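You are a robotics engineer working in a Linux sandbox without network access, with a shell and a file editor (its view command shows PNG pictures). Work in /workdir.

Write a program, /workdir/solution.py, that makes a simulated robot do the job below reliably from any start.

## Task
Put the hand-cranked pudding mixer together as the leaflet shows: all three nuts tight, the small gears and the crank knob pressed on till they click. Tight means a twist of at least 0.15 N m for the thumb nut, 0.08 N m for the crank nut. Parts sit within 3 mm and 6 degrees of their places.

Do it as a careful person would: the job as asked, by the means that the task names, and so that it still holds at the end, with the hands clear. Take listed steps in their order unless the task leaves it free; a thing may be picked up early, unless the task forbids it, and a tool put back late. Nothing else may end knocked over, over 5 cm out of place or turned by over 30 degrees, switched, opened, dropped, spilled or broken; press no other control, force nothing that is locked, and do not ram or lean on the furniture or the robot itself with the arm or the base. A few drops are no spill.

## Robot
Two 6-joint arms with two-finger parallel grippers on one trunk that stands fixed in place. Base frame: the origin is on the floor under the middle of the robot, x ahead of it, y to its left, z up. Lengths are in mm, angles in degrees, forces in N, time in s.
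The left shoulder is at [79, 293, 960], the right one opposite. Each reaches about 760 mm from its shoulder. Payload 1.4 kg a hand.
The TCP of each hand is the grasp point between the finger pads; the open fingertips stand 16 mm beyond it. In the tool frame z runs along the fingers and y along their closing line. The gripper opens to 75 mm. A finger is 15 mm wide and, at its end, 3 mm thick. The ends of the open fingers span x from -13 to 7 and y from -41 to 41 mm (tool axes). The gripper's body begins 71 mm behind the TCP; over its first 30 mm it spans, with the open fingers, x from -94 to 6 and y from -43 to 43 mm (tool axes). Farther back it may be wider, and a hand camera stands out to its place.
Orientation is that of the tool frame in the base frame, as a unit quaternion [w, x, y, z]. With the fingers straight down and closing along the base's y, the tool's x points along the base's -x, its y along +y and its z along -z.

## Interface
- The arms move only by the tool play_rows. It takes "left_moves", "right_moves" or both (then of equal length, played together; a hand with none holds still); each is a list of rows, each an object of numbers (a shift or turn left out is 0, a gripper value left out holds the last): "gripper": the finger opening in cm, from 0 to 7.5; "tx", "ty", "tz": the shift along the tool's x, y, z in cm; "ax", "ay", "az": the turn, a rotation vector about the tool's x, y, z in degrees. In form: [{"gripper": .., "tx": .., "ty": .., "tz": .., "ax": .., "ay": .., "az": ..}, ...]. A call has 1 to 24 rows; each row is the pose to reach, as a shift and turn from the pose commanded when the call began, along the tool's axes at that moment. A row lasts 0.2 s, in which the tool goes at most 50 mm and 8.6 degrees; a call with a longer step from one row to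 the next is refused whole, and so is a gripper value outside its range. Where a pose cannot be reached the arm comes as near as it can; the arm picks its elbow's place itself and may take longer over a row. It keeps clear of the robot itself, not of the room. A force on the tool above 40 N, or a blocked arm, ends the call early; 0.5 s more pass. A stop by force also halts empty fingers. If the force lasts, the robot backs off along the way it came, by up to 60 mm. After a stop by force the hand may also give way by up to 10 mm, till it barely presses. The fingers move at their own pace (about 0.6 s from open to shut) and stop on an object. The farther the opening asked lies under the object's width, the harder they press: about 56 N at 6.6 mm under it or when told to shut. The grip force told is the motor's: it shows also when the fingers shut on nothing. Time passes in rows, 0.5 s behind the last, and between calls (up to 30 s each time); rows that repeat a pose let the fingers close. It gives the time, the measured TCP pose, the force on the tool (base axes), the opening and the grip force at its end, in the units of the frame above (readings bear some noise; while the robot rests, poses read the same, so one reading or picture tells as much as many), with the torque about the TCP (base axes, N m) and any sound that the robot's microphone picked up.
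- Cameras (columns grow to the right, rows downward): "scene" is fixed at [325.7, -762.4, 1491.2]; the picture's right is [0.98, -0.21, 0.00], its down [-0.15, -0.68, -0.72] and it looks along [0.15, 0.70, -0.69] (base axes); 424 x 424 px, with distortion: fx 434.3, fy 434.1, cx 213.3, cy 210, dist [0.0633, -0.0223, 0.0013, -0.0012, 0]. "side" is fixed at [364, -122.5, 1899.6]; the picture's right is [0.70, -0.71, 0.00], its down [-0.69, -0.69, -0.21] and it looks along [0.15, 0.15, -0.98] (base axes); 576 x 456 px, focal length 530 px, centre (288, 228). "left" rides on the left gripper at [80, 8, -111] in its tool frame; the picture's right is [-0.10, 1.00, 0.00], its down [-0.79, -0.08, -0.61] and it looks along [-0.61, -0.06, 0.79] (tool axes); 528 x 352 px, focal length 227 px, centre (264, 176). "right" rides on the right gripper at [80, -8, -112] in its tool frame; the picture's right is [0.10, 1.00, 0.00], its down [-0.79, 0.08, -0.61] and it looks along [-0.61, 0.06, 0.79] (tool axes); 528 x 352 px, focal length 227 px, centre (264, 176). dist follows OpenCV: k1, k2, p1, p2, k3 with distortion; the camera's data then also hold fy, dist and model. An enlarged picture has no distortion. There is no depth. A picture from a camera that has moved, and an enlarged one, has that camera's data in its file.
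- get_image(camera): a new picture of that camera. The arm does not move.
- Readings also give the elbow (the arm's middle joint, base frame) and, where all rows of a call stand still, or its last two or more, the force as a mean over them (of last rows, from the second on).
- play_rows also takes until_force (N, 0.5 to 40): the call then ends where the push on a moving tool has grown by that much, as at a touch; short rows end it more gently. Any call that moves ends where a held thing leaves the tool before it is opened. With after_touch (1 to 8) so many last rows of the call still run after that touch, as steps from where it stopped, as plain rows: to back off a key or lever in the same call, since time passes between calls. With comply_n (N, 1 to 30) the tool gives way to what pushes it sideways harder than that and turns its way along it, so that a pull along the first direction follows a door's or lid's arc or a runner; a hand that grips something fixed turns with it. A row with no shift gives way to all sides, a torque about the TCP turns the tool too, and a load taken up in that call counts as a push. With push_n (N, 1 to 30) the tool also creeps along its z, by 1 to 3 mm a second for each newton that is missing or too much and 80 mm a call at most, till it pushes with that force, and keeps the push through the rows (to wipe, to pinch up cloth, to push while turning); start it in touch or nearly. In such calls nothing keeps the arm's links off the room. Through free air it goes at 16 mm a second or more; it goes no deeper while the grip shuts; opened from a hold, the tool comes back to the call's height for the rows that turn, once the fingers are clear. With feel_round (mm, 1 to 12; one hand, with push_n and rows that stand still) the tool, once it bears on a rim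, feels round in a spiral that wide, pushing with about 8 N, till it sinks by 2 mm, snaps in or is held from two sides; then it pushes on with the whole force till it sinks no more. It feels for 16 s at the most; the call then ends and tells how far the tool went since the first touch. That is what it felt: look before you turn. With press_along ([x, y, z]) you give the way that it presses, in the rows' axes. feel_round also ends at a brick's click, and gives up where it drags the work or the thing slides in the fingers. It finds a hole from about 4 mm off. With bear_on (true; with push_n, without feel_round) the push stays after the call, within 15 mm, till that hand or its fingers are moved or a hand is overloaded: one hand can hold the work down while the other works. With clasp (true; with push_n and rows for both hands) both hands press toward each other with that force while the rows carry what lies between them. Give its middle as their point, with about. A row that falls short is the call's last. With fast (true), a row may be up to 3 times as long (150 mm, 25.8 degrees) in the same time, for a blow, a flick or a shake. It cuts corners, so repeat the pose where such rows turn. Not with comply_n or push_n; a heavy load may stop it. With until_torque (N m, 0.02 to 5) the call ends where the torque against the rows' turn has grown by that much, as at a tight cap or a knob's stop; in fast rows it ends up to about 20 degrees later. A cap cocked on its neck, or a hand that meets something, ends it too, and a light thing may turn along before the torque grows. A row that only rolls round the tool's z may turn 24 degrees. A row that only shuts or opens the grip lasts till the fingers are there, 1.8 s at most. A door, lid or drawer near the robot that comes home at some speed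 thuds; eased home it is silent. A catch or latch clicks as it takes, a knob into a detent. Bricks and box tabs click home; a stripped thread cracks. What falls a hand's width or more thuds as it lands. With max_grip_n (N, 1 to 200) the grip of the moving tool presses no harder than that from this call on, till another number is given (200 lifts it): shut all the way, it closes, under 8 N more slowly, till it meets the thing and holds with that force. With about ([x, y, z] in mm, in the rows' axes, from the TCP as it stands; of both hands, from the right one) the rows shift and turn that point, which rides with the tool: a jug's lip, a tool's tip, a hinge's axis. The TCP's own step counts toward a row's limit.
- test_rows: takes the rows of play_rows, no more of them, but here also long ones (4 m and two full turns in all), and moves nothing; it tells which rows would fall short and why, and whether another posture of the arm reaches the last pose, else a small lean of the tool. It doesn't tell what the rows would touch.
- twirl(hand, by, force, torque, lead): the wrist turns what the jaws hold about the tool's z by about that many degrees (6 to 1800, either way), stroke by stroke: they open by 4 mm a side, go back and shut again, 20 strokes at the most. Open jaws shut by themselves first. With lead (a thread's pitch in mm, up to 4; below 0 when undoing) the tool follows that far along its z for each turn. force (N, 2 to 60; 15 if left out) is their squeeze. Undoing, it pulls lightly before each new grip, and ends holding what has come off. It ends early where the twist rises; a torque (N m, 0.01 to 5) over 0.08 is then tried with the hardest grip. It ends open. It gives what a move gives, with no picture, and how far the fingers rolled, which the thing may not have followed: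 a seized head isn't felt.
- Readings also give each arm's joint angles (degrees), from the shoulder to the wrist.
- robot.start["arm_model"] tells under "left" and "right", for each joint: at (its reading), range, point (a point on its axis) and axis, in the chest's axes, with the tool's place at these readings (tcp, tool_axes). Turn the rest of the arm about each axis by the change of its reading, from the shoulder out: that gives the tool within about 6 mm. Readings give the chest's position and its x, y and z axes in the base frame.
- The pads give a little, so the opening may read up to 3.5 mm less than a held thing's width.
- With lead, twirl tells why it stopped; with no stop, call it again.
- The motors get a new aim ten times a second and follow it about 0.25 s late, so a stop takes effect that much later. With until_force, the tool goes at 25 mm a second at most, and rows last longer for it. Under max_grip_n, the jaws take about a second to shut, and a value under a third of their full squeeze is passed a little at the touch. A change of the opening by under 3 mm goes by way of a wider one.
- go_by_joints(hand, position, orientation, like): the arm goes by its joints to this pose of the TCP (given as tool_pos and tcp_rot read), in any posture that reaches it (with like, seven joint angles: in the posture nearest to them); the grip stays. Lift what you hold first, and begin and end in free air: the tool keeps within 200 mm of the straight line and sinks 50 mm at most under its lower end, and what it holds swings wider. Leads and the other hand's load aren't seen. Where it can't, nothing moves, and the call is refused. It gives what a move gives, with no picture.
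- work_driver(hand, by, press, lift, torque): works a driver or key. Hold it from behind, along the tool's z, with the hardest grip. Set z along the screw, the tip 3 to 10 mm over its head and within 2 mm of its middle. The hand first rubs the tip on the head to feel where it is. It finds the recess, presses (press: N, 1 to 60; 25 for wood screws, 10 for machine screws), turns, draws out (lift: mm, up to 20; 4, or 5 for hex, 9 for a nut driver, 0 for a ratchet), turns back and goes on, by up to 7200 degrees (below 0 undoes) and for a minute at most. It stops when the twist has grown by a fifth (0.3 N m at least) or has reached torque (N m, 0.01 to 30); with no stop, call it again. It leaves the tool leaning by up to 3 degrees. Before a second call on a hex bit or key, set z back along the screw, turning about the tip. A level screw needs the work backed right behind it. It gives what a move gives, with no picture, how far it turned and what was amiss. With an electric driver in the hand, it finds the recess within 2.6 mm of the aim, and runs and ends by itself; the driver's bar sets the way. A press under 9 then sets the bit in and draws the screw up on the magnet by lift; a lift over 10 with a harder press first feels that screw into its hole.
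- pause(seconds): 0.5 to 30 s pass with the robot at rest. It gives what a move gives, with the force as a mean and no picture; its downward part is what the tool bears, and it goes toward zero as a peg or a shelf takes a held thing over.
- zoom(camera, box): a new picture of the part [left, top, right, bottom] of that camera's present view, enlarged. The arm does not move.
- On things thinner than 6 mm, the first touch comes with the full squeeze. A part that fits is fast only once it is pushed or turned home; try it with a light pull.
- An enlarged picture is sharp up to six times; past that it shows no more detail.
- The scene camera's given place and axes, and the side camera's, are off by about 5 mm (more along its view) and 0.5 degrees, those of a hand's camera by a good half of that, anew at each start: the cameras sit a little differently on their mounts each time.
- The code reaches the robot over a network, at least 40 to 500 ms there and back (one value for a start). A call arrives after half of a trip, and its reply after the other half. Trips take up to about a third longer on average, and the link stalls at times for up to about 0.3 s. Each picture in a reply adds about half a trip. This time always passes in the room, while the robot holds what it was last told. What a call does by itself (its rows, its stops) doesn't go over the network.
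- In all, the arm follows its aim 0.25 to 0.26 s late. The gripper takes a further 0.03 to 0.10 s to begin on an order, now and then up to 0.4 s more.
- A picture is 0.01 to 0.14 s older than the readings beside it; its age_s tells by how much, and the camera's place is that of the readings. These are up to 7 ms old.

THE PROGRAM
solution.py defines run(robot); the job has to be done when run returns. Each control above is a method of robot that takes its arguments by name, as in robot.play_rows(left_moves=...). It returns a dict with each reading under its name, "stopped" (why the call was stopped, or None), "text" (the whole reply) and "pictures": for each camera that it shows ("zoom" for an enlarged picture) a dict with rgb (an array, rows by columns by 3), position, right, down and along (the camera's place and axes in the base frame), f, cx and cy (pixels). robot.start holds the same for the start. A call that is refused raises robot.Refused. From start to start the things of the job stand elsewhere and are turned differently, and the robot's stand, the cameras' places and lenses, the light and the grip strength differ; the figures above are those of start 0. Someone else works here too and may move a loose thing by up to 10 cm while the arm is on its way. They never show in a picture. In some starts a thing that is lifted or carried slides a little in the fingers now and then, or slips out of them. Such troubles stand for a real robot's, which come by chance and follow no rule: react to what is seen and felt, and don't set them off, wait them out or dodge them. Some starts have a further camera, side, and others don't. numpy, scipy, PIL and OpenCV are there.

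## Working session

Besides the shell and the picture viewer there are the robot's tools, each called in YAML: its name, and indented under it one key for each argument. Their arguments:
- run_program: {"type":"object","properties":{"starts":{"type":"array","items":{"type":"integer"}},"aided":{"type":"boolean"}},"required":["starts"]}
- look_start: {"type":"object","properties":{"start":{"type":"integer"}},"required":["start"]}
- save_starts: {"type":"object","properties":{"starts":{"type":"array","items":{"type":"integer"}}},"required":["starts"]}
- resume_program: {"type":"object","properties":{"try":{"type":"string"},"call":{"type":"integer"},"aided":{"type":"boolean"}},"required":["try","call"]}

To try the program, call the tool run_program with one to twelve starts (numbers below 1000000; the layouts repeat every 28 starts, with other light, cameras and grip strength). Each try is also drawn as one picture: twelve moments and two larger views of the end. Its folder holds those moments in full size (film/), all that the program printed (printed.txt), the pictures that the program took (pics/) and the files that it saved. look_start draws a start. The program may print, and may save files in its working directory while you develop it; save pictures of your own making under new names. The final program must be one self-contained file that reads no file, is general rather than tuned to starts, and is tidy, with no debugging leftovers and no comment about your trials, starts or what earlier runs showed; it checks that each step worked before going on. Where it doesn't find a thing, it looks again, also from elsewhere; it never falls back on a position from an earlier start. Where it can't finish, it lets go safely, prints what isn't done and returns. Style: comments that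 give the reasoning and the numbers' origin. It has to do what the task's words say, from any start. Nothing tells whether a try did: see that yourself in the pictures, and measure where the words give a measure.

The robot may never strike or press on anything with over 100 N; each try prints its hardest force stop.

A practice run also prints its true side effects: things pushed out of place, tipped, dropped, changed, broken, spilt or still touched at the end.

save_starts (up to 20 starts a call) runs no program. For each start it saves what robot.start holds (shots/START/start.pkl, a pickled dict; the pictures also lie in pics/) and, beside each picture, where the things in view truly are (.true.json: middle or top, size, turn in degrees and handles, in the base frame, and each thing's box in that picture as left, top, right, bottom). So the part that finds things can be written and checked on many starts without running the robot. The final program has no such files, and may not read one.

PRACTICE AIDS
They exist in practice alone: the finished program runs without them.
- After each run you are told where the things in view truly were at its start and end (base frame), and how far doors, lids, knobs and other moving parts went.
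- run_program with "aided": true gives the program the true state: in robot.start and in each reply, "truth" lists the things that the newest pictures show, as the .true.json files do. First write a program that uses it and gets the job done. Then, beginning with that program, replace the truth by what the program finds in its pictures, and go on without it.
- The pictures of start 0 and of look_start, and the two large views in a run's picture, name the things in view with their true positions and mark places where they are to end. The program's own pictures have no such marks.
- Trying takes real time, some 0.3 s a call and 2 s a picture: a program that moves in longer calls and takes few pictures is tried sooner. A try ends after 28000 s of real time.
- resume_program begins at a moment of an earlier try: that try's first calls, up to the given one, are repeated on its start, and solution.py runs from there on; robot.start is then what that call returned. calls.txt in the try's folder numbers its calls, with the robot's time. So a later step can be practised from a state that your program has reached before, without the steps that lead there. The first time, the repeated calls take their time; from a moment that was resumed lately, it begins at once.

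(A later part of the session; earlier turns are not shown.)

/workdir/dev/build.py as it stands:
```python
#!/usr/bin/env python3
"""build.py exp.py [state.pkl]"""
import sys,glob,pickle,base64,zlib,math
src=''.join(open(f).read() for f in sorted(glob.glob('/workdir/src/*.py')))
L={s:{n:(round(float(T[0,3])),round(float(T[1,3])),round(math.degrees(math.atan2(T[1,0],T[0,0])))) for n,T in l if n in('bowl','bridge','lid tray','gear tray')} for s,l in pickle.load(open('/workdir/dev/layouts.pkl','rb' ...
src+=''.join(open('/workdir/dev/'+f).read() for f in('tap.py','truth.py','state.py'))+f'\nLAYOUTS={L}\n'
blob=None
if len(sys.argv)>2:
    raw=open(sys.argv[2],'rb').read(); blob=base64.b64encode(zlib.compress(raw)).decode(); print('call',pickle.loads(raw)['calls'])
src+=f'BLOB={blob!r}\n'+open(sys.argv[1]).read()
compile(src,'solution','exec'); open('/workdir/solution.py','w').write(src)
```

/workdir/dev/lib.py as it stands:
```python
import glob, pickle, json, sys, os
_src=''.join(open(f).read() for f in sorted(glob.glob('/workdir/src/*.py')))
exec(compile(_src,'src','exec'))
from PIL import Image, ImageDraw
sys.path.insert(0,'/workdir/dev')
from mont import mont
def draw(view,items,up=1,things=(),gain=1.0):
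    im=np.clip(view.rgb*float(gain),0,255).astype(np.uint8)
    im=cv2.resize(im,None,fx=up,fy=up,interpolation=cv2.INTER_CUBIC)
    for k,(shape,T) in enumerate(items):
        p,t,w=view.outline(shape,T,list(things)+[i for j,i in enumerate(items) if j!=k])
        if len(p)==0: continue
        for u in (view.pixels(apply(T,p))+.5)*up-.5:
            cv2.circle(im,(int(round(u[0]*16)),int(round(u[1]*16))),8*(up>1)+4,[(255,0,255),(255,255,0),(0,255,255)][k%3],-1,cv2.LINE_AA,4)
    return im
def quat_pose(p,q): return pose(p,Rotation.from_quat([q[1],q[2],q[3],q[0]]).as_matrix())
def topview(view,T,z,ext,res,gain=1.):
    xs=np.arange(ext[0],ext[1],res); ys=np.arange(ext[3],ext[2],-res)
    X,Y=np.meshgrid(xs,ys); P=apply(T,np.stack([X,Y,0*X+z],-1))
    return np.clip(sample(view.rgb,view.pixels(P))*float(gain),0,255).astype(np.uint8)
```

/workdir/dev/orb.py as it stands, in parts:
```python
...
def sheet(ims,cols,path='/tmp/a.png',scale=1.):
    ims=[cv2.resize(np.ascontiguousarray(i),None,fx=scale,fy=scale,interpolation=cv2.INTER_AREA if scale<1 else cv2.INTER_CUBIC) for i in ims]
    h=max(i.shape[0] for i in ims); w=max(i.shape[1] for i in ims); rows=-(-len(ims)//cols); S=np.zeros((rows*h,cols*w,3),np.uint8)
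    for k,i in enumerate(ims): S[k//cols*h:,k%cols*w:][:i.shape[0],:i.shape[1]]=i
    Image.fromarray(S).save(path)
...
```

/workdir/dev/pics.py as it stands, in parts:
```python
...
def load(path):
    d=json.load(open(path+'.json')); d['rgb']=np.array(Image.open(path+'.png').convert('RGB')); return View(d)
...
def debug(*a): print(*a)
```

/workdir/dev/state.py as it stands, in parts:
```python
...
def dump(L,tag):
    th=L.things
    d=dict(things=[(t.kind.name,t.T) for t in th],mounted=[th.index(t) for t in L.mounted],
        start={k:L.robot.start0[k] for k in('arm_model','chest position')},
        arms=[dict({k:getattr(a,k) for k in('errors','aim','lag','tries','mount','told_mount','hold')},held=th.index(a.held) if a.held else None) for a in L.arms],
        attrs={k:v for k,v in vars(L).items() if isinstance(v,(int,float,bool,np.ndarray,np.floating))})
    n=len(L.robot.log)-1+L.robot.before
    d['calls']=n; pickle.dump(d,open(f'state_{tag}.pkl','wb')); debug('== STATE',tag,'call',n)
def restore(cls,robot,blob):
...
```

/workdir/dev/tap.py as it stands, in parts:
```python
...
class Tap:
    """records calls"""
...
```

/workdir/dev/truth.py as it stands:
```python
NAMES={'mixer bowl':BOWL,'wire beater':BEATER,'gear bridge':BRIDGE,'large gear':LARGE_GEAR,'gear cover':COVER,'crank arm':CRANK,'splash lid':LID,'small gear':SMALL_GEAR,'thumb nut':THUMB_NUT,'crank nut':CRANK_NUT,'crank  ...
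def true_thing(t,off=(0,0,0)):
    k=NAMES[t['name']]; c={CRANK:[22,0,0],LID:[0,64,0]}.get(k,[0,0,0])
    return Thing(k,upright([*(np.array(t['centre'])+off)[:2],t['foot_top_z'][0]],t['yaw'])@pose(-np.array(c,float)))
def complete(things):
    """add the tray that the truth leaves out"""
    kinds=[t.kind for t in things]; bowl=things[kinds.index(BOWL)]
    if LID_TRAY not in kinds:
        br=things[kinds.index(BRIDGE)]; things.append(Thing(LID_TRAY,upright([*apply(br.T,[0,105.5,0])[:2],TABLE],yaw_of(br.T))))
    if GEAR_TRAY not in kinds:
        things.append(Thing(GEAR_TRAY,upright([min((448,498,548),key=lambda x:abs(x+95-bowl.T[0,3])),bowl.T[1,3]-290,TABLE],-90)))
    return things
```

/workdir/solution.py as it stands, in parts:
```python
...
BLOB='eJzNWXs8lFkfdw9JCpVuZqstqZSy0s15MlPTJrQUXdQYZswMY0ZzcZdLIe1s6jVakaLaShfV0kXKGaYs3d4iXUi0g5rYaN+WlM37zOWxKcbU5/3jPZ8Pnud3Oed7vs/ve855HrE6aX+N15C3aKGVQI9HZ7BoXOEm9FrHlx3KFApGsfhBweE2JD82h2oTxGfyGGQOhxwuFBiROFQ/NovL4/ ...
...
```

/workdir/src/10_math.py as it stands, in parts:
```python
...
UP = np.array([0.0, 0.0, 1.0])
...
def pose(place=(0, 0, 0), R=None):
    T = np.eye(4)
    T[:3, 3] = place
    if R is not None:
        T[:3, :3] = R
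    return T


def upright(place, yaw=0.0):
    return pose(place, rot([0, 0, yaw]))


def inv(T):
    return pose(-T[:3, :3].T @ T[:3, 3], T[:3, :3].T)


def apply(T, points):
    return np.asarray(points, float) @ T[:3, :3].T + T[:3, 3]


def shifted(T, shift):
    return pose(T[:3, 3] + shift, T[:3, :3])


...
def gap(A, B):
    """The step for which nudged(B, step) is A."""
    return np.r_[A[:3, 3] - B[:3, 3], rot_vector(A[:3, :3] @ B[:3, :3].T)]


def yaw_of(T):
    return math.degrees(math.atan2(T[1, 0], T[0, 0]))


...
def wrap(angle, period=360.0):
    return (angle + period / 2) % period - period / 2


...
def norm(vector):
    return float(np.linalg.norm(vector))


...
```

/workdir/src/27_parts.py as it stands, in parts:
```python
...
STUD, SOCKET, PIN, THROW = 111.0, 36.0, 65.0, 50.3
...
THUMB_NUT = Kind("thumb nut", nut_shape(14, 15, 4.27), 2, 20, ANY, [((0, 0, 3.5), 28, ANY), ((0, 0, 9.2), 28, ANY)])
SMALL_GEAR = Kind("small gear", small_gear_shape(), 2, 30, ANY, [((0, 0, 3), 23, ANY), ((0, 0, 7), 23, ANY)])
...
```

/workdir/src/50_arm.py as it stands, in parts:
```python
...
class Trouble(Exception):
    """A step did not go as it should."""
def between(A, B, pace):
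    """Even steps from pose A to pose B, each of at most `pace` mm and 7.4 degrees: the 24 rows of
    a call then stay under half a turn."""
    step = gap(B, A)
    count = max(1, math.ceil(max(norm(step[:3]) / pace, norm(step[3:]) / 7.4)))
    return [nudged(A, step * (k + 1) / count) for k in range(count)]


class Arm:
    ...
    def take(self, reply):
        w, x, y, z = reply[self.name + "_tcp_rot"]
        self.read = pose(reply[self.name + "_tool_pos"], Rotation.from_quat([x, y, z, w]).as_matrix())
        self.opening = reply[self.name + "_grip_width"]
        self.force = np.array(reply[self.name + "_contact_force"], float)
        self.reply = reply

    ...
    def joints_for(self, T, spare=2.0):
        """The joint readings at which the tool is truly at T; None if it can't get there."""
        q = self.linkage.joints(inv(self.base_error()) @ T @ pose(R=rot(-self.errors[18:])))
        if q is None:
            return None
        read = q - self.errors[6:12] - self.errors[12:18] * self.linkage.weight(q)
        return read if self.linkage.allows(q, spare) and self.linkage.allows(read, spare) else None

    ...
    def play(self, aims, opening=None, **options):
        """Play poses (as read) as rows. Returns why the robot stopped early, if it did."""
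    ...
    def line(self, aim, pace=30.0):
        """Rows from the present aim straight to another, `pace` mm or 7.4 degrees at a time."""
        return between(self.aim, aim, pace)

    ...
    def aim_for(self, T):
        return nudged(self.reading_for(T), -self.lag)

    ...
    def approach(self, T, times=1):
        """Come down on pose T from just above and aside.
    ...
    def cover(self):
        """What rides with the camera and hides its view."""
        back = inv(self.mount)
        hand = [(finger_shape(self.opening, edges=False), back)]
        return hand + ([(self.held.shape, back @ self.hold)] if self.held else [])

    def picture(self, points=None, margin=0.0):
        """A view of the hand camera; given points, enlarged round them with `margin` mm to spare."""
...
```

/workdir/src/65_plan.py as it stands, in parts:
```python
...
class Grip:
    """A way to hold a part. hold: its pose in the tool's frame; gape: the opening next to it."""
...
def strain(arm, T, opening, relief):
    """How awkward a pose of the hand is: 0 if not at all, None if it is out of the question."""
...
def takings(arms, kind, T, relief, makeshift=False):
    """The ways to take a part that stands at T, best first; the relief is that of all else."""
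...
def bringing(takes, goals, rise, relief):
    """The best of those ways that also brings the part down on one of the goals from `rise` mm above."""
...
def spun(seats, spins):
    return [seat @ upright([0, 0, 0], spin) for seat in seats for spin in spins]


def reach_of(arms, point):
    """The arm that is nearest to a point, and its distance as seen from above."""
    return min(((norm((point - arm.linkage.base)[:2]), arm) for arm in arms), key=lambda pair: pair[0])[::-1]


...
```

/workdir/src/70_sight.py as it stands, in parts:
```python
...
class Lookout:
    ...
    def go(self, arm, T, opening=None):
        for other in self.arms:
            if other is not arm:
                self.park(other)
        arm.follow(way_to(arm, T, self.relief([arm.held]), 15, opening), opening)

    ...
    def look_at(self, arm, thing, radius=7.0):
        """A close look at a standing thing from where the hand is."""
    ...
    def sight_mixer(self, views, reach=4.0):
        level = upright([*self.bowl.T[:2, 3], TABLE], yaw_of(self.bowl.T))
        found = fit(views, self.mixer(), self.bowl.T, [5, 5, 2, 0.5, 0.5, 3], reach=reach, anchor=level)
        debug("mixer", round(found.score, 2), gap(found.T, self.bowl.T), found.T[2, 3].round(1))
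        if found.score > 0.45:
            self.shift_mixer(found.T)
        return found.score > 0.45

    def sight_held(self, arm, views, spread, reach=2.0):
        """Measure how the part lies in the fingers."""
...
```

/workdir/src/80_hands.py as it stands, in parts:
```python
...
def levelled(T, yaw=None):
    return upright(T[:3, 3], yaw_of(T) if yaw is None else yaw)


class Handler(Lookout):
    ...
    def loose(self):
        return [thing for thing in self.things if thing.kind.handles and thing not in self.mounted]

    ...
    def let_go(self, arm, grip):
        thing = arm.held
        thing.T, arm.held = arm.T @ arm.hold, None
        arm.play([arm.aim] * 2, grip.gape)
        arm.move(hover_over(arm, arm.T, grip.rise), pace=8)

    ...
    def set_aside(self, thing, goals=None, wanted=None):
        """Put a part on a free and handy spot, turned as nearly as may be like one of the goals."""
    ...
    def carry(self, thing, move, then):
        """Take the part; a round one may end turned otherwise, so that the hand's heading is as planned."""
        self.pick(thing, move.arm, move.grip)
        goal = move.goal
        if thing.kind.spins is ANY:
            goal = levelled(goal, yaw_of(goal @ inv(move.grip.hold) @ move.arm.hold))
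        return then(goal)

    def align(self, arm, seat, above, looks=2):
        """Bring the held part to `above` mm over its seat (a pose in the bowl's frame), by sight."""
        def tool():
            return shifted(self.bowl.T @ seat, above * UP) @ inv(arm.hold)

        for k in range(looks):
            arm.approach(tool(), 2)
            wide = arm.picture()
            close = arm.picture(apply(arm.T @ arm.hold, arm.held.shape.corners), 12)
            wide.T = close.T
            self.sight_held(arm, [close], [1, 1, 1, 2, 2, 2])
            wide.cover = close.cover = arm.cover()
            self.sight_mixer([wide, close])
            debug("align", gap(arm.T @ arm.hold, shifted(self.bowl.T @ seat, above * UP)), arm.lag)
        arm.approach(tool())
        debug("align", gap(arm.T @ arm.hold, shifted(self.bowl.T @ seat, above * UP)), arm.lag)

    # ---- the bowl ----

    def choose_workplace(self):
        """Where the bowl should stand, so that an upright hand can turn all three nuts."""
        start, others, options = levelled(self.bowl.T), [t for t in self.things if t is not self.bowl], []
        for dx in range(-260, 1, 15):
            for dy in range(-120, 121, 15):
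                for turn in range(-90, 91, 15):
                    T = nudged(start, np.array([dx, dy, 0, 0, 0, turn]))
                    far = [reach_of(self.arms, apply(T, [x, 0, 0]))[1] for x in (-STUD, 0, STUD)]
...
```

resume_program:
  try: "022_start2"
  call: 315
  aided: true

```text
start 2: the program ran to its end; ended at 586 s after 46 calls; force stops 0; side effects: none; picture: runs/023_start2/film.png
truly, at the start (base frame, mm): mixer bowl middle [549.0, 99.0, 776.0], turned -90.0 degrees; wire beater middle [616.0, -82.0, 772.0], turned -59.0 degrees; wire beater middle [322.0, -326.0, 776.0], turned -131.0 degrees; gear bridge middle [382.0, 428.0, 751.0], turned -85.0 degrees; large gear middle [673.0, -215.0, 737.0], turned -26.0 degrees; gear cover middle [442.0, -217.0, 735.0], turned 117.0 degrees; crank arm middle [591.0, -408.0, 731.0], turned -11.0 degrees; splash lid middle [476.0, 469.0, 738.0], turned -85.0 degrees; splash lid middle [574.0, 477.0, 738.0], turned -85.0 degrees; small gear middle [280.0, -150.0, 728.0], turned 27.0 degrees; small gear middle [375.0, 66.0, 728.0], turned -178.0 degrees; thumb nut middle [570.0, -307.0, 731.0], turned -76.0 degrees; thumb nut middle [308.0, -41.0, 727.0], turned 119.0 degrees; crank nut middle [304.0, 227.0, 726.0], turned 118.0 degrees; crank knob middle [383.0, 146.0, 738.0], turned -130.0 degrees; grey gear tray middle [448.0, -196.0, 732.0], turned -90.0 degrees
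truly, at the end (base frame, mm): mixer bowl middle [430.0, 57.0, 776.0], turned -102.0 degrees; wire beater middle [438.0, 93.0, 779.0], turned -26.0 degrees; wire beater middle [423.0, 22.0, 779.0], turned -176.0 degrees; gear bridge middle [430.0, 57.0, 837.0], turned -102.0 degrees; large gear middle [673.0, -215.0, 737.0], turned -26.0 degrees; gear cover middle [442.0, -217.0, 735.0], turned 117.0 degrees; crank arm middle [591.0, -408.0, 731.0], turned -11.0 degrees; splash lid middle [476.0, 469.0, 738.0], turned -85.0 degrees; splash lid middle [574.0, 477.0, 738.0], turned -85.0 degrees; small gear middle [280.0, -150.0, 728.0], turned 27.0 degrees; small gear middle [428.0, 215.0, 728.0], turned -73.0 degrees; thumb nut middle [570.0, -307.0, 731.0], turned -76.0 degrees; thumb nut middle [453.0, 166.0, 825.0], turned 158.0 degrees; crank nut middle [304.0, 227.0, 726.0], turned 118.0 degrees; crank knob middle [450.0, 335.0, 742.0], turned -40.0 degrees; grey lid tray middle [487.0, 437.0, 726.0], turned -85.0 degrees
```

```bash
cd /workdir; cat runs/023*/debug.txt | cut -c1-250 | grep -v ^mixer
```

```text
-3 hand -1.6 F [4.1 1.5 4.7] M [0.02 0.19 0.07] w 26.6 nut 178.0 [450.0, 167.0, 825.0] bowl [431.0, 57.0, 776.0] -100.0 -99.3
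-6 hand -4.4 F [-1.7  0.7  0.9] M [0.06 0.17 0.1 ] w 26.6 nut 176.0 [450.0, 167.0, 825.0] bowl [431.0, 57.0, 776.0] -100.0 -99.2
-9 hand -7.2 F [-2.3  1.7  1.9] M [0.1  0.15 0.15] w 26.6 nut 173.0 [450.0, 167.0, 825.0] bowl [431.0, 57.0, 776.0] -100.0 -99.3
-12 hand -10.1 F [0.1 0.3 2. ] M [0.04 0.14 0.19] w 26.6 nut 171.0 [450.0, 167.0, 825.0] bowl [431.0, 57.0, 776.0] -100.0 -99.3
-15 hand -12.9 F [-2.1  0.5  0.5] M [0.14 0.14 0.19] w 26.6 nut 169.0 [450.0, 167.0, 825.0] bowl [431.0, 57.0, 776.0] -100.0 -99.3
-18 hand -15.9 F [ 4.4 -1.   3. ] M [0.02 0.08 0.14] w 26.5 nut 167.0 [450.0, 167.0, 825.0] bowl [431.0, 57.0, 776.0] -100.0 -99.5
-21 hand -18.8 F [ 1.8 -0.1  2. ] M [-0.06 -0.06  0.29] w 26.5 nut 165.0 [450.0, 167.0, 825.0] bowl [431.0, 57.0, 776.0] -100.0 -99.7
-24 hand -21.8 F [4.3 0.1 4.1] M [0.14 0.14 0.25] w 26.6 nut 163.0 [451.0, 167.0, 825.0] bowl [431.0, 57.0, 776.0] -100.0 -99.9
-27 hand -24.7 F [-2.6  1.3  0.4] M [0.18 0.07 0.27] w 26.6 nut 161.0 [452.0, 166.0, 825.0] bowl [430.0, 57.0, 776.0] -102.0 -101.2
-30 hand -27.9 F [-4.2  0.7  0.2] M [0.07 0.01 0.27] w 26.8 nut 160.0 [452.0, 166.0, 825.0] bowl [430.0, 57.0, 776.0] -102.0 -101.3
-33 hand -30.8 F [-4.4  0.3  0. ] M [0.11 0.   0.22] w 26.9 nut 160.0 [453.0, 166.0, 825.0] bowl [430.0, 57.0, 776.0] -102.0 -101.4
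-36 hand -34.0 F [-4.3  0.8  0.2] M [0.09 0.01 0.19] w 26.9 nut 159.0 [453.0, 166.0, 825.0] bowl [430.0, 57.0, 776.0] -102.0 -101.4
-39 hand -37.3 F [-5.   1.8  0.4] M [-0.02 -0.04  0.2 ] w 27.1 nut 159.0 [453.0, 166.0, 825.0] bowl [430.0, 57.0, 776.0] -102.0 -101.5
-42 hand -40.6 F [-3.4  2.6 -0.8] M [-0.08 -0.04  0.19] w 26.9 nut 159.0 [453.0, 166.0, 825.0] bowl [430.0, 57.0, 776.0] -102.0 -101.5
-45 hand -43.4 F [-3.2  1.7  0.3] M [0.05 0.   0.16] w 26.9 nut 159.0 [453.0, 166.0, 825.0] bowl [430.0, 57.0, 776.0] -102.0 -101.6
-48 hand -46.5 F [-4.6  3.2  0.3] M [-0.08  0.    0.13] w 26.8 nut 159.0 [453.0, 166.0, 825.0] bowl [430.0, 57.0, 776.0] -102.0 -101.6
-51 hand -49.5 F [ 3.4 -0.7  2.9] M [0.12 0.   0.03] w 26.6 nut 159.0 [453.0, 166.0, 825.0] bowl [430.0, 57.0, 776.0] -102.0 -101.5
-54 hand -52.2 F [ 3.7 -1.   3.4] M [ 0.09 -0.03  0.22] w 26.6 nut 159.0 [453.0, 166.0, 825.0] bowl [430.0, 57.0, 776.0] -102.0 -101.6
-57 hand -54.8 F [ 4.8 -1.1  4.6] M [ 0.01 -0.05  0.27] w 26.7 nut 158.0 [453.0, 166.0, 825.0] bowl [430.0, 57.0, 776.0] -102.0 -101.7
-60 hand -57.8 F [ 3.8 -0.8  3.8] M [-0.03  0.07  0.31] w 26.7 nut 158.0 [453.0, 166.0, 825.0] bowl [430.0, 57.0, 776.0] -102.0 -101.8
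open hand -57.8 F [2.7 0.2 0. ] M [-0.01  0.01  0.  ] w 37.7 nut 158.0 [453.0, 166.0, 825.0] bowl [430.0, 57.0, 776.0] -102.0 -101.6
== STATE tight call 361
```

```bash
cd /workdir; cat > src/85_mixer.py <<'EOF'
# ======================================================================================
# Putting the mixer together
# ======================================================================================

class Fitter(Handler):

    def fetch(self, kind, seats, rise, steepest=90):
        """Take a part of that kind so that it can be brought down on one of the seats (poses in the
        bowl's frame) from `rise` mm above. Returns the arm, its grip and the seat."""
        for hop in range(5):
            goals, options = spun([self.bowl.T @ seat for seat in seats], kind.spins), []
            things = [thing for thing in self.loose() if thing.kind is kind]
            for thing in things:
                relief = self.relief([thing])
                takes = [take for take in takings(self.arms, kind, thing.T, relief) if take.grip.tilt <= steepest]
                move = bringing(takes, goals, rise, relief)
                options += [(move, thing)] if move else []
            move, thing = min(options, key=lambda pair: pair[0].cost, default=(None, None))
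            if move and move.cost < 9 + 3 * hop:
                debug("FETCH", kind.name, thing.T[:3, 3].round(), move.arm.name, move.grip.tilt, round(move.cost, 1))
                return move.arm, move.grip, self.carry(thing, move, lambda goal: levelled(inv(self.bowl.T) @ goal))
            self.set_aside(thing or min(things, key=lambda thing: reach_of(self.arms, thing.T[:3, 3])[1]), goals)
        raise Trouble(f"no hand can bring the {kind.name} to its place")

    def offset(self, arm, seat):
        """The held part's shift and turn from its seat."""
        return gap(arm.T @ arm.hold, self.bowl.T @ seat)

    def lower(self, arm, seat, above, pace=2.0):
        arm.move(shifted(self.bowl.T @ seat, above * UP) @ inv(arm.hold), pace)
        debug("  lower", above, self.offset(arm, seat), arm.force)

    def insert(self, arm, seat, entry):
        """Get the held part started on its pin, which it meets `entry` mm over the seat."""
        for attempt in range(8):
            self.align(arm, seat, entry + 5, 1 if attempt else 2)
            self.lower(arm, seat, entry - 7)
            self.sight_both(arm)
            debug("  at", self.offset(arm, seat), "true", truth_near(self, arm.held.kind, seat))
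            if self.offset(arm, seat)[2] < entry - 3:
                return
            debug("STUCK")
            arm.play(arm.line(shifted(arm.aim, 12 * UP), 4))
        raise Trouble(f"the {arm.held.kind.name} does not go on")

    def winding(self, seat, kind):
        """The arm, its grip and the longest run of the hand's headings in which it can hold a nut on its stud."""
        relief, best = self.relief(), None
        for tilt in (0, 10, 20, 30):
            grip = Grip(kind, 1, 0, tilt, 10)
            for arm in self.arms:
                out = self.bowl.T[:3] @ seat[:, 3] - arm.linkage.base
                run, middle = [], math.degrees(math.atan2(out[1], out[0]))
                for yaw in middle + np.arange(-120, 121, 10):
                    tool = levelled(self.bowl.T @ seat, yaw) @ inv(grip.hold)
                    fits = strain(arm, tool, grip.gape, relief) is not None and all(
                        arm.joints_for(shifted(tool, up * UP), 6) is not None for up in (0, 25))
                    run = run + [yaw] if fits else []
                    if len(run) > 1 and (not best or len(run) - tilt / 4 > best[0]):
                        best = len(run) - tilt / 4, arm, grip, run[-1], run[0]
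        if not best:
            raise Trouble(f"no hand can turn the {kind.name}")
        return best[1:]

    def wind(self, nut, seat, start, torque):
        """Screw a nut, which rests on its thread `start` mm over the seat, down and tight."""
        arm, grip, first, last = self.winding(seat, nut.kind)
        debug("WIND", arm.name, grip.tilt, first, last)

        def tool(yaw, above):
            return shifted(levelled(self.bowl.T @ seat, yaw), above * UP) @ inv(grip.hold)

        def sweep(a, b, above, pace, **options):
            aims = [arm.aim]
            for yaw in np.linspace(a, b, math.ceil(abs(b - a) / pace) + 1)[1:]:
                aims += between(aims[-1], arm.aim_for(tool(yaw, above)), 20)
            stopped = arm.play(aims[1:], **options)
            return stopped, a + wrap(yaw_of(arm.T @ grip.hold) - (a + b) / 2) + (b - a) / 2

        def look():
            view = arm.picture()
            self.sight_mixer([view])
            self.look_at(arm, nut, 2)
            return (inv(self.bowl.T @ seat) @ nut.T)[2, 3]

        height = start
        self.go(arm, tool(first, height + 20), grip.gape)
        arm.approach(tool(first, height + 20))
        look()
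        arm.move(tool(first, height), pace=6)
        for stroke in range(24):
            arm.play([arm.aim], 0, max_grip_n=14)
            stopped, yaw = sweep(first, last, height - 3, 7, until_torque=0.08)
            debug("  stroke", stroke, round(first - yaw), stopped, arm.opening, arm.reply[arm.name + "_moment"])
            height = max(height - 1.25 * (first - yaw) / 360, 0)
            arm.play([arm.aim], grip.gape)
            sweep(yaw, first, height, 7)
            nut.T = shifted(levelled(self.bowl.T @ seat, yaw_of(nut.T)), height * UP)
            debug("  height", round(height, 1), round(look(), 1), truth_near(self, nut.kind, seat))
            if stopped:
                break
        for _ in range(3):
            arm.play([arm.aim], 0, max_grip_n=30)
            stopped, yaw = sweep(first, first - 30, -2, 2, until_torque=torque)
            debug("  tighten", round(first - yaw), stopped, arm.opening, arm.reply[arm.name + "_moment"])
            arm.play([arm.aim], grip.gape)
            sweep(yaw, first, 0, 7)
            debug("  height", round(look(), 1), truth_near(self, nut.kind, seat))
            if stopped:
                break
        arm.play(arm.line(arm.aim_for(tool(first, 25)), 8), max_grip_n=200)
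EOF
python3 - <<'EOF'
p='/workdir/src/80_hands.py'; s=open(p).read()
s=s.replace('''            wide = arm.picture()
            close = arm.picture(apply(arm.T @ arm.hold, arm.held.shape.corners), 12)
            wide.T = close.T
            self.sight_held(arm, [close], [1, 1, 1, 2, 2, 2])
            wide.cover = close.cover = arm.cover()
            self.sight_mixer([wide, close])
''','''            self.sight_both(arm)
''').replace('''        arm.approach(tool())
        debug("align", gap(arm.T @ arm.hold, shifted(self.bowl.T @ seat, above * UP)), arm.lag)

''','''        arm.approach(tool())

    def sight_both(self, arm):
        """See the held part and the mixer from the same place, so that the arm's errors cancel."""
        wide = arm.picture()
        close = arm.picture(apply(arm.T @ arm.hold, arm.held.shape.corners), 12)
        wide.T = close.T
        self.sight_held(arm, [close], [1, 1, 1, 2, 2, 2])
        wide.cover = close.cover = arm.cover()
        self.sight_mixer([wide, close])

''')
open(p,'w').write(s)
EOF
cat >> dev/state.py <<'EOF'
def truth_near(L,kind,seat):
    T=L.robot.seen; b=[t for t in T if t['name']=='mixer bowl'][0]
    yaw=b['yaw']+np.clip(wrap(yaw_of(L.bowl.T)-b['yaw'],180),-.5,.5)+180*(abs(wrap(yaw_of(L.bowl.T)-b['yaw']))>90)
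    S=upright(np.array(b['centre'])-[0,0,56],yaw)@seat
    c=[(gap(shifted(true_thing(t).T,(t['centre'][2]-t['size'][2]/2-t['foot_top_z'][0])*UP),S),t) for t in T if NAMES.get(t['name']) is kind]
    if not c: return None
    g,t=min(c,key=lambda p:norm(p[0][:3]))
    return g[:3].round(1).tolist(),round(g[5]),'tilt',t['tilt'],'yaw',t['yaw'],'bowl',b['yaw'],b['tilt']
EOF
cat > dev/e3.py <<'EOF'
def run(robot):
    robot=Tap(robot); L=restore(Fitter,robot,BLOB)
    arm=L.arms[0]; nut=min([t for t in L.things if t.kind is THUMB_NUT],key=lambda t:norm(t.T[:3,3]-[302,-35,720]))
    L.sight_mixer([arm.picture()]); nut.T=L.bowl.T@pose([-STUD,0,98]); L.mounted.append(nut)
    arm.play(arm.line(shifted(arm.aim,25*UP),8),max_grip_n=200)
    arm,grip,seat=L.fetch(THUMB_NUT,[pose([STUD,0,98])],30)
    L.go(arm,shifted(L.bowl.T@seat,26*UP)@inv(arm.hold))
    L.insert(arm,seat,14); nut=arm.held
    L.lower(arm,seat,5); L.let_go(arm,grip); L.mounted.append(nut); dump(L,'nut2_on')
    L.wind(nut,seat,7.5,0.2); dump(L,'nut2')
    arm,grip,seat=L.fetch(SMALL_GEAR,[pose([w*SOCKET,0,98]) for w in(1,-1)],30)
    L.go(arm,shifted(L.bowl.T@seat,26*UP)@inv(arm.hold))
    L.insert(arm,seat,13); dump(L,'gear_on')
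    for F in(4,8,12,16,20,25):
        arm.play([arm.aim]*5,push_n=F,press_along=(arm.T[:3,:3].T@-UP).round(3).tolist()); f=arm.force
        L.sight_both(arm); debug('push',F,f,L.offset(arm,seat),truth_near(L,SMALL_GEAR,seat))
EOF
python3 dev/build.py dev/e3.py runs/023_start2/state_tight.pkl
```

```text
call 361
```

resume_program:
  try: "023_start2"
  call: 361
  aided: true

```text
start 2: the program crashed; ended at 602 s after 9 calls; force stops 0; side effects: none; picture: runs/024_start2/film.png
truly, at the start (base frame, mm): mixer bowl middle [549.0, 99.0, 776.0], turned -90.0 degrees; wire beater middle [616.0, -82.0, 772.0], turned -59.0 degrees; wire beater middle [322.0, -326.0, 776.0], turned -131.0 degrees; gear bridge middle [382.0, 428.0, 751.0], turned -85.0 degrees; large gear middle [673.0, -215.0, 737.0], turned -26.0 degrees; gear cover middle [442.0, -217.0, 735.0], turned 117.0 degrees; crank arm middle [591.0, -408.0, 731.0], turned -11.0 degrees; splash lid middle [476.0, 469.0, 738.0], turned -85.0 degrees; splash lid middle [574.0, 477.0, 738.0], turned -85.0 degrees; small gear middle [280.0, -150.0, 728.0], turned 27.0 degrees; small gear middle [375.0, 66.0, 728.0], turned -178.0 degrees; thumb nut middle [570.0, -307.0, 731.0], turned -76.0 degrees; thumb nut middle [308.0, -41.0, 727.0], turned 119.0 degrees; crank nut middle [304.0, 227.0, 726.0], turned 118.0 degrees; crank knob middle [383.0, 146.0, 738.0], turned -130.0 degrees; grey gear tray middle [448.0, -196.0, 732.0], turned -90.0 degrees
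truly, at the end (base frame, mm): mixer bowl middle [430.0, 57.0, 776.0], turned -102.0 degrees; wire beater middle [438.0, 93.0, 779.0], turned -26.0 degrees; wire beater middle [423.0, 22.0, 779.0], turned -176.0 degrees; gear bridge middle [430.0, 57.0, 837.0], turned -102.0 degrees; large gear middle [673.0, -215.0, 737.0], turned -26.0 degrees; gear cover middle [442.0, -217.0, 735.0], turned 117.0 degrees; crank arm middle [591.0, -408.0, 731.0], turned -11.0 degrees; splash lid middle [476.0, 469.0, 738.0], turned -85.0 degrees; splash lid middle [574.0, 477.0, 738.0], turned -85.0 degrees; small gear middle [280.0, -150.0, 728.0], turned 27.0 degrees; small gear middle [428.0, 215.0, 728.0], turned -73.0 degrees; thumb nut middle [550.0, -224.0, 731.0], turned -86.0 degrees; thumb nut middle [453.0, 166.0, 825.0], turned 158.0 degrees; crank nut middle [304.0, 227.0, 726.0], turned 118.0 degrees; crank knob middle [450.0, 335.0, 742.0], turned -40.0 degrees; grey gear tray middle [448.0, -196.0, 732.0], turned -90.0 degrees
Traceback (most recent call last):
  File "solution.py", line 1958, in run
    arm,grip,seat=L.fetch(THUMB_NUT,[pose([STUD,0,98])],30)
                  ~~~~~~~^^^^^^^^^^^^^^^^^^^^^^^^^^^^^^^^^^
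  File "solution.py", line 1781, in fetch
    return move.arm, move.grip, self.carry(thing, move, lambda goal: levelled(inv(self.bowl.T) @ goal))
                                ~~~~~~~~~~^^^^^^^^^^^^^^^^^^^^^^^^^^^^^^^^^^^^^^^^^^^^^^^^^^^^^^^^^^^^^
  File "solution.py", line 1660, in carry
    self.pick(thing, move.arm, move.grip)
    ~~~~~~~~~^^^^^^^^^^^^^^^^^^^^^^^^^^^^
  File "solution.py", line 1552, in pick
    raise Trouble(f"the {thing.kind.name} is not where it was")
<run_path>.Trouble: the thumb nut is not where it was
```

```bash
cd /workdir; cat runs/024*/debug.txt | cut -c1-220 | grep -v '^mixer\|^look'
```

```text
FETCH thumb nut [ 564. -301.  724.] right 45 7.6
```

```bash
cd /workdir; cat > /tmp/sv.py <<'EOF'
exec(open('/workdir/dev/orb.py').read())
out=pickle.load(open('/workdir/runs/010_start15/out.pkl','rb'))
S=out['survey']; print(len(S))
for h,p in S[::3]: print(h,np.round(p['position']),np.round(p['along'],2))
sheet([p['rgb'] for h,p in S[::3]][:20],4,scale=.75)
EOF
python3 /tmp/sv.py
```

```text
72
left [ 258.   77. 1003.] [ 0.36 -0.49 -0.8 ]
left [357.  97. 966.] [ 0.62 -0.49 -0.61]
left [422. 121. 952.] [ 0.8  -0.46 -0.39]
left [ 230.  255. 1003.] [ 0.57 -0.21 -0.79]
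left [ 399.  247. 1003.] [ 0.6  -0.15 -0.79]
left [396. 262. 952.] [ 0.9  -0.17 -0.39]
left [ 241.  411. 1000.] [ 0.55  0.26 -0.79]
left [403. 424. 998.] [ 0.59  0.15 -0.79]
left [404. 391. 953.] [ 0.9   0.17 -0.4 ]
left [ 241.  640. 1000.] [ 0.55  0.26 -0.79]
left [373. 576. 967.] [ 0.64  0.47 -0.61]
left [437. 540. 950.] [ 0.81  0.44 -0.39]
right [ 260.  -77. 1003.] [ 0.35  0.49 -0.8 ]
right [ 328. -117. 1012.] [ 0.61  0.49 -0.62]
right [ 425. -122.  951.] [ 0.8   0.46 -0.39]
right [ 230. -257. 1004.] [ 0.57  0.21 -0.79]
right [ 397. -248. 1002.] [ 0.59  0.15 -0.79]
right [ 397. -261.  952.] [ 0.91  0.17 -0.39]
right [ 241. -404. 1002.] [ 0.55 -0.25 -0.79]
right [ 441. -544. 1004.] [ 0.3   0.53 -0.79]
right [ 402. -390.  951.] [ 0.9  -0.17 -0.39]
right [ 234. -725. 1003.] [ 0.55  0.26 -0.79]
right [ 344. -553. 1016.] [ 0.63 -0.47 -0.61]
right [ 437. -541.  954.] [ 0.81 -0.44 -0.39]
```

View /tmp/a.png

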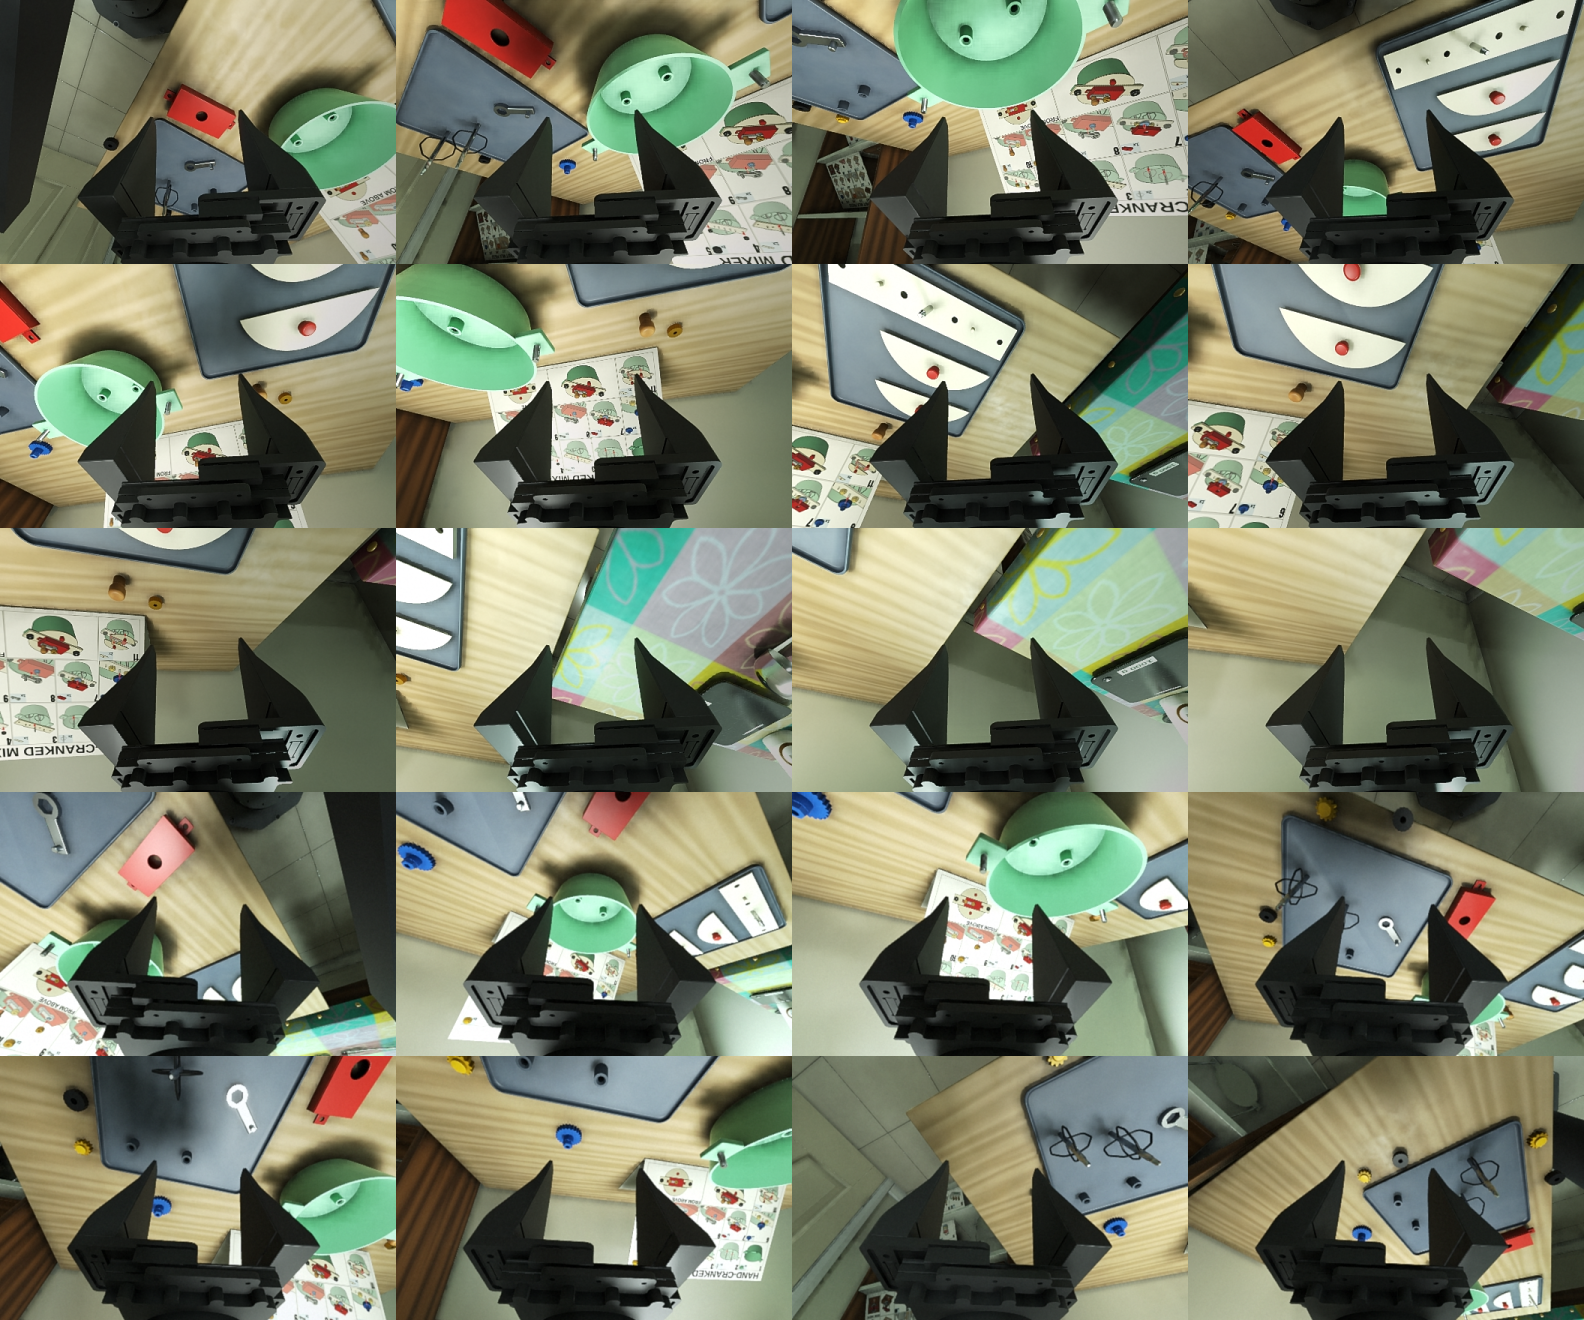

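View /workdir/pics/layouts.png

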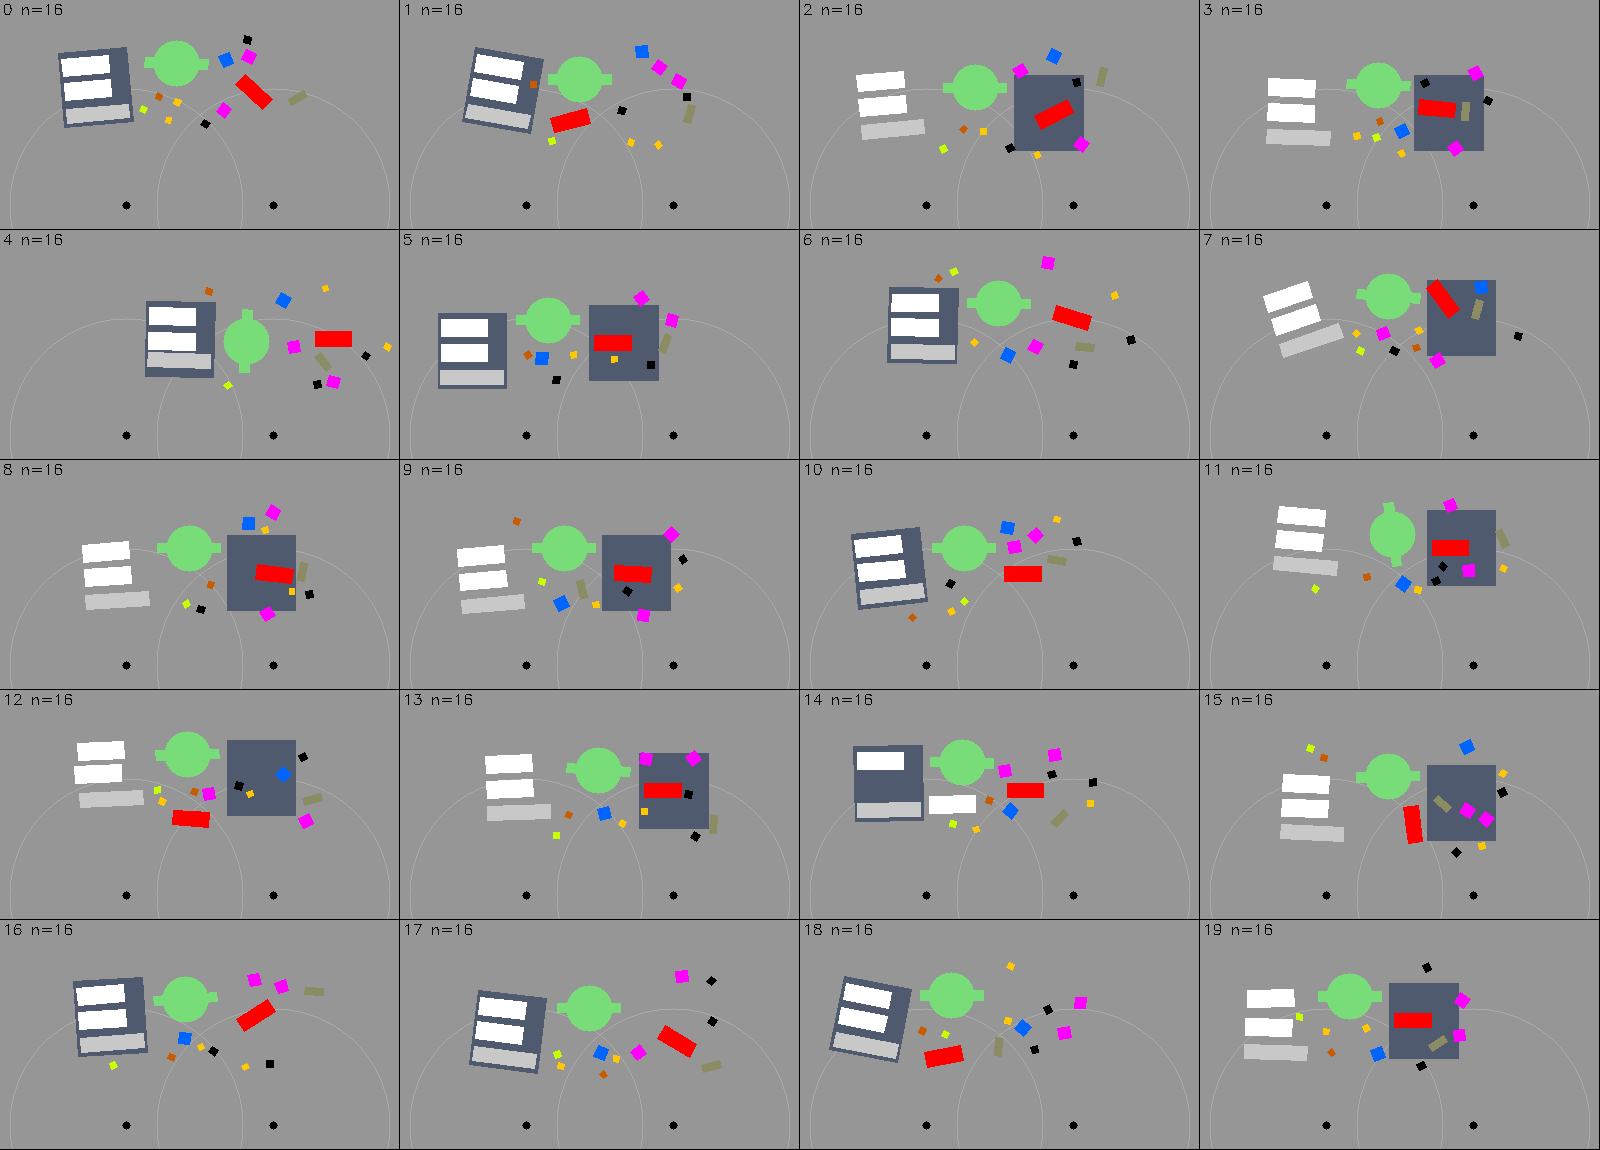

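```bash
cd /workdir; cat >> dev/state.py <<'EOF'
def refresh(L):
    L.robot.get_image(camera='scene')
    b=[t for t in L.robot.seen if t['name']=='mixer bowl'][0]; off=L.bowl.T[:3,3]+56*UP-b['centre']
    for t in L.robot.seen:
        if t['name'] in NAMES and NAMES[t['name']].handles and t['foot_top_z'][0]<726:
            n=true_thing(t,off); c=[x for x in L.loose() if x.kind is n.kind]
            x=min(c,key=lambda x:norm(x.T[:3,3]-n.T[:3,3]))
            if norm(x.T[:3,3]-n.T[:3,3])>8: debug('refresh',n.kind.name,x.T[:3,3],n.T[:3,3]); x.T=n.T
def fetch(L,*a):
    try: return L.fetch(*a)
    except Trouble as e:
        debug(e); refresh(L); return L.fetch(*a)
EOF
sed -i 's/L.fetch(/fetch(L,/' dev/e3.py; python3 dev/build.py dev/e3.py runs/023_start2/state_tight.pkl
```

```text
call 361
```

resume_program:
  try: "023_start2"
  call: 361
  aided: true

```text
start 2: the program ran to its end; ended at 928 s after 177 calls; force stops 0; side effects: hw pinion1 is still touched; picture: runs/025_start2/film.png
truly, at the start (base frame, mm): mixer bowl middle [549.0, 99.0, 776.0], turned -90.0 degrees; wire beater middle [616.0, -82.0, 772.0], turned -59.0 degrees; wire beater middle [322.0, -326.0, 776.0], turned -131.0 degrees; gear bridge middle [382.0, 428.0, 751.0], turned -85.0 degrees; large gear middle [673.0, -215.0, 737.0], turned -26.0 degrees; gear cover middle [442.0, -217.0, 735.0], turned 117.0 degrees; crank arm middle [591.0, -408.0, 731.0], turned -11.0 degrees; splash lid middle [476.0, 469.0, 738.0], turned -85.0 degrees; splash lid middle [574.0, 477.0, 738.0], turned -85.0 degrees; small gear middle [280.0, -150.0, 728.0], turned 27.0 degrees; small gear middle [375.0, 66.0, 728.0], turned -178.0 degrees; thumb nut middle [570.0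, -307.0, 731.0], turned -76.0 degrees; thumb nut middle [308.0, -41.0, 727.0], turned 119.0 degrees; crank nut middle [304.0, 227.0, 726.0], turned 118.0 degrees; crank knob middle [383.0, 146.0, 738.0], turned -130.0 degrees; grey gear tray middle [448.0, -196.0, 732.0], turned -90.0 degrees
truly, at the end (base frame, mm): mixer bowl middle [434.0, 50.0, 776.0], turned -103.0 degrees; wire beater middle [442.0, 86.0, 779.0], turned -27.0 degrees; wire beater middle [426.0, 16.0, 779.0], turned -178.0 degrees; gear bridge middle [434.0, 50.0, 837.0], turned -103.0 degrees; large gear middle [673.0, -215.0, 737.0], turned -26.0 degrees; gear cover middle [442.0, -217.0, 735.0], turned 117.0 degrees; crank arm middle [591.0, -408.0, 731.0], turned -11.0 degrees; splash lid middle [476.0, 469.0, 738.0], turned -85.0 degrees; splash lid middle [574.0, 477.0, 738.0], turned -85.0 degrees; small gear middle [280.0, -150.0, 728.0], turned 27.0 degrees; small gear middle [425.0, 16.0, 827.0], turned 136.0 degrees; thumb nut middle [409.0, -58.0, 825.0], turned -43.0 degrees; thumb nut middle [459.0, 159.0, 825.0], turned 157.0 degrees; crank nut middle [304.0, 227.0, 726.0], turned 118.0 degrees; crank knob middle [450.0, 335.0, 742.0], turned -40.0 degrees; grey gear tray middle [448.0, -196.0, 732.0], turned -90.0 degrees
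```

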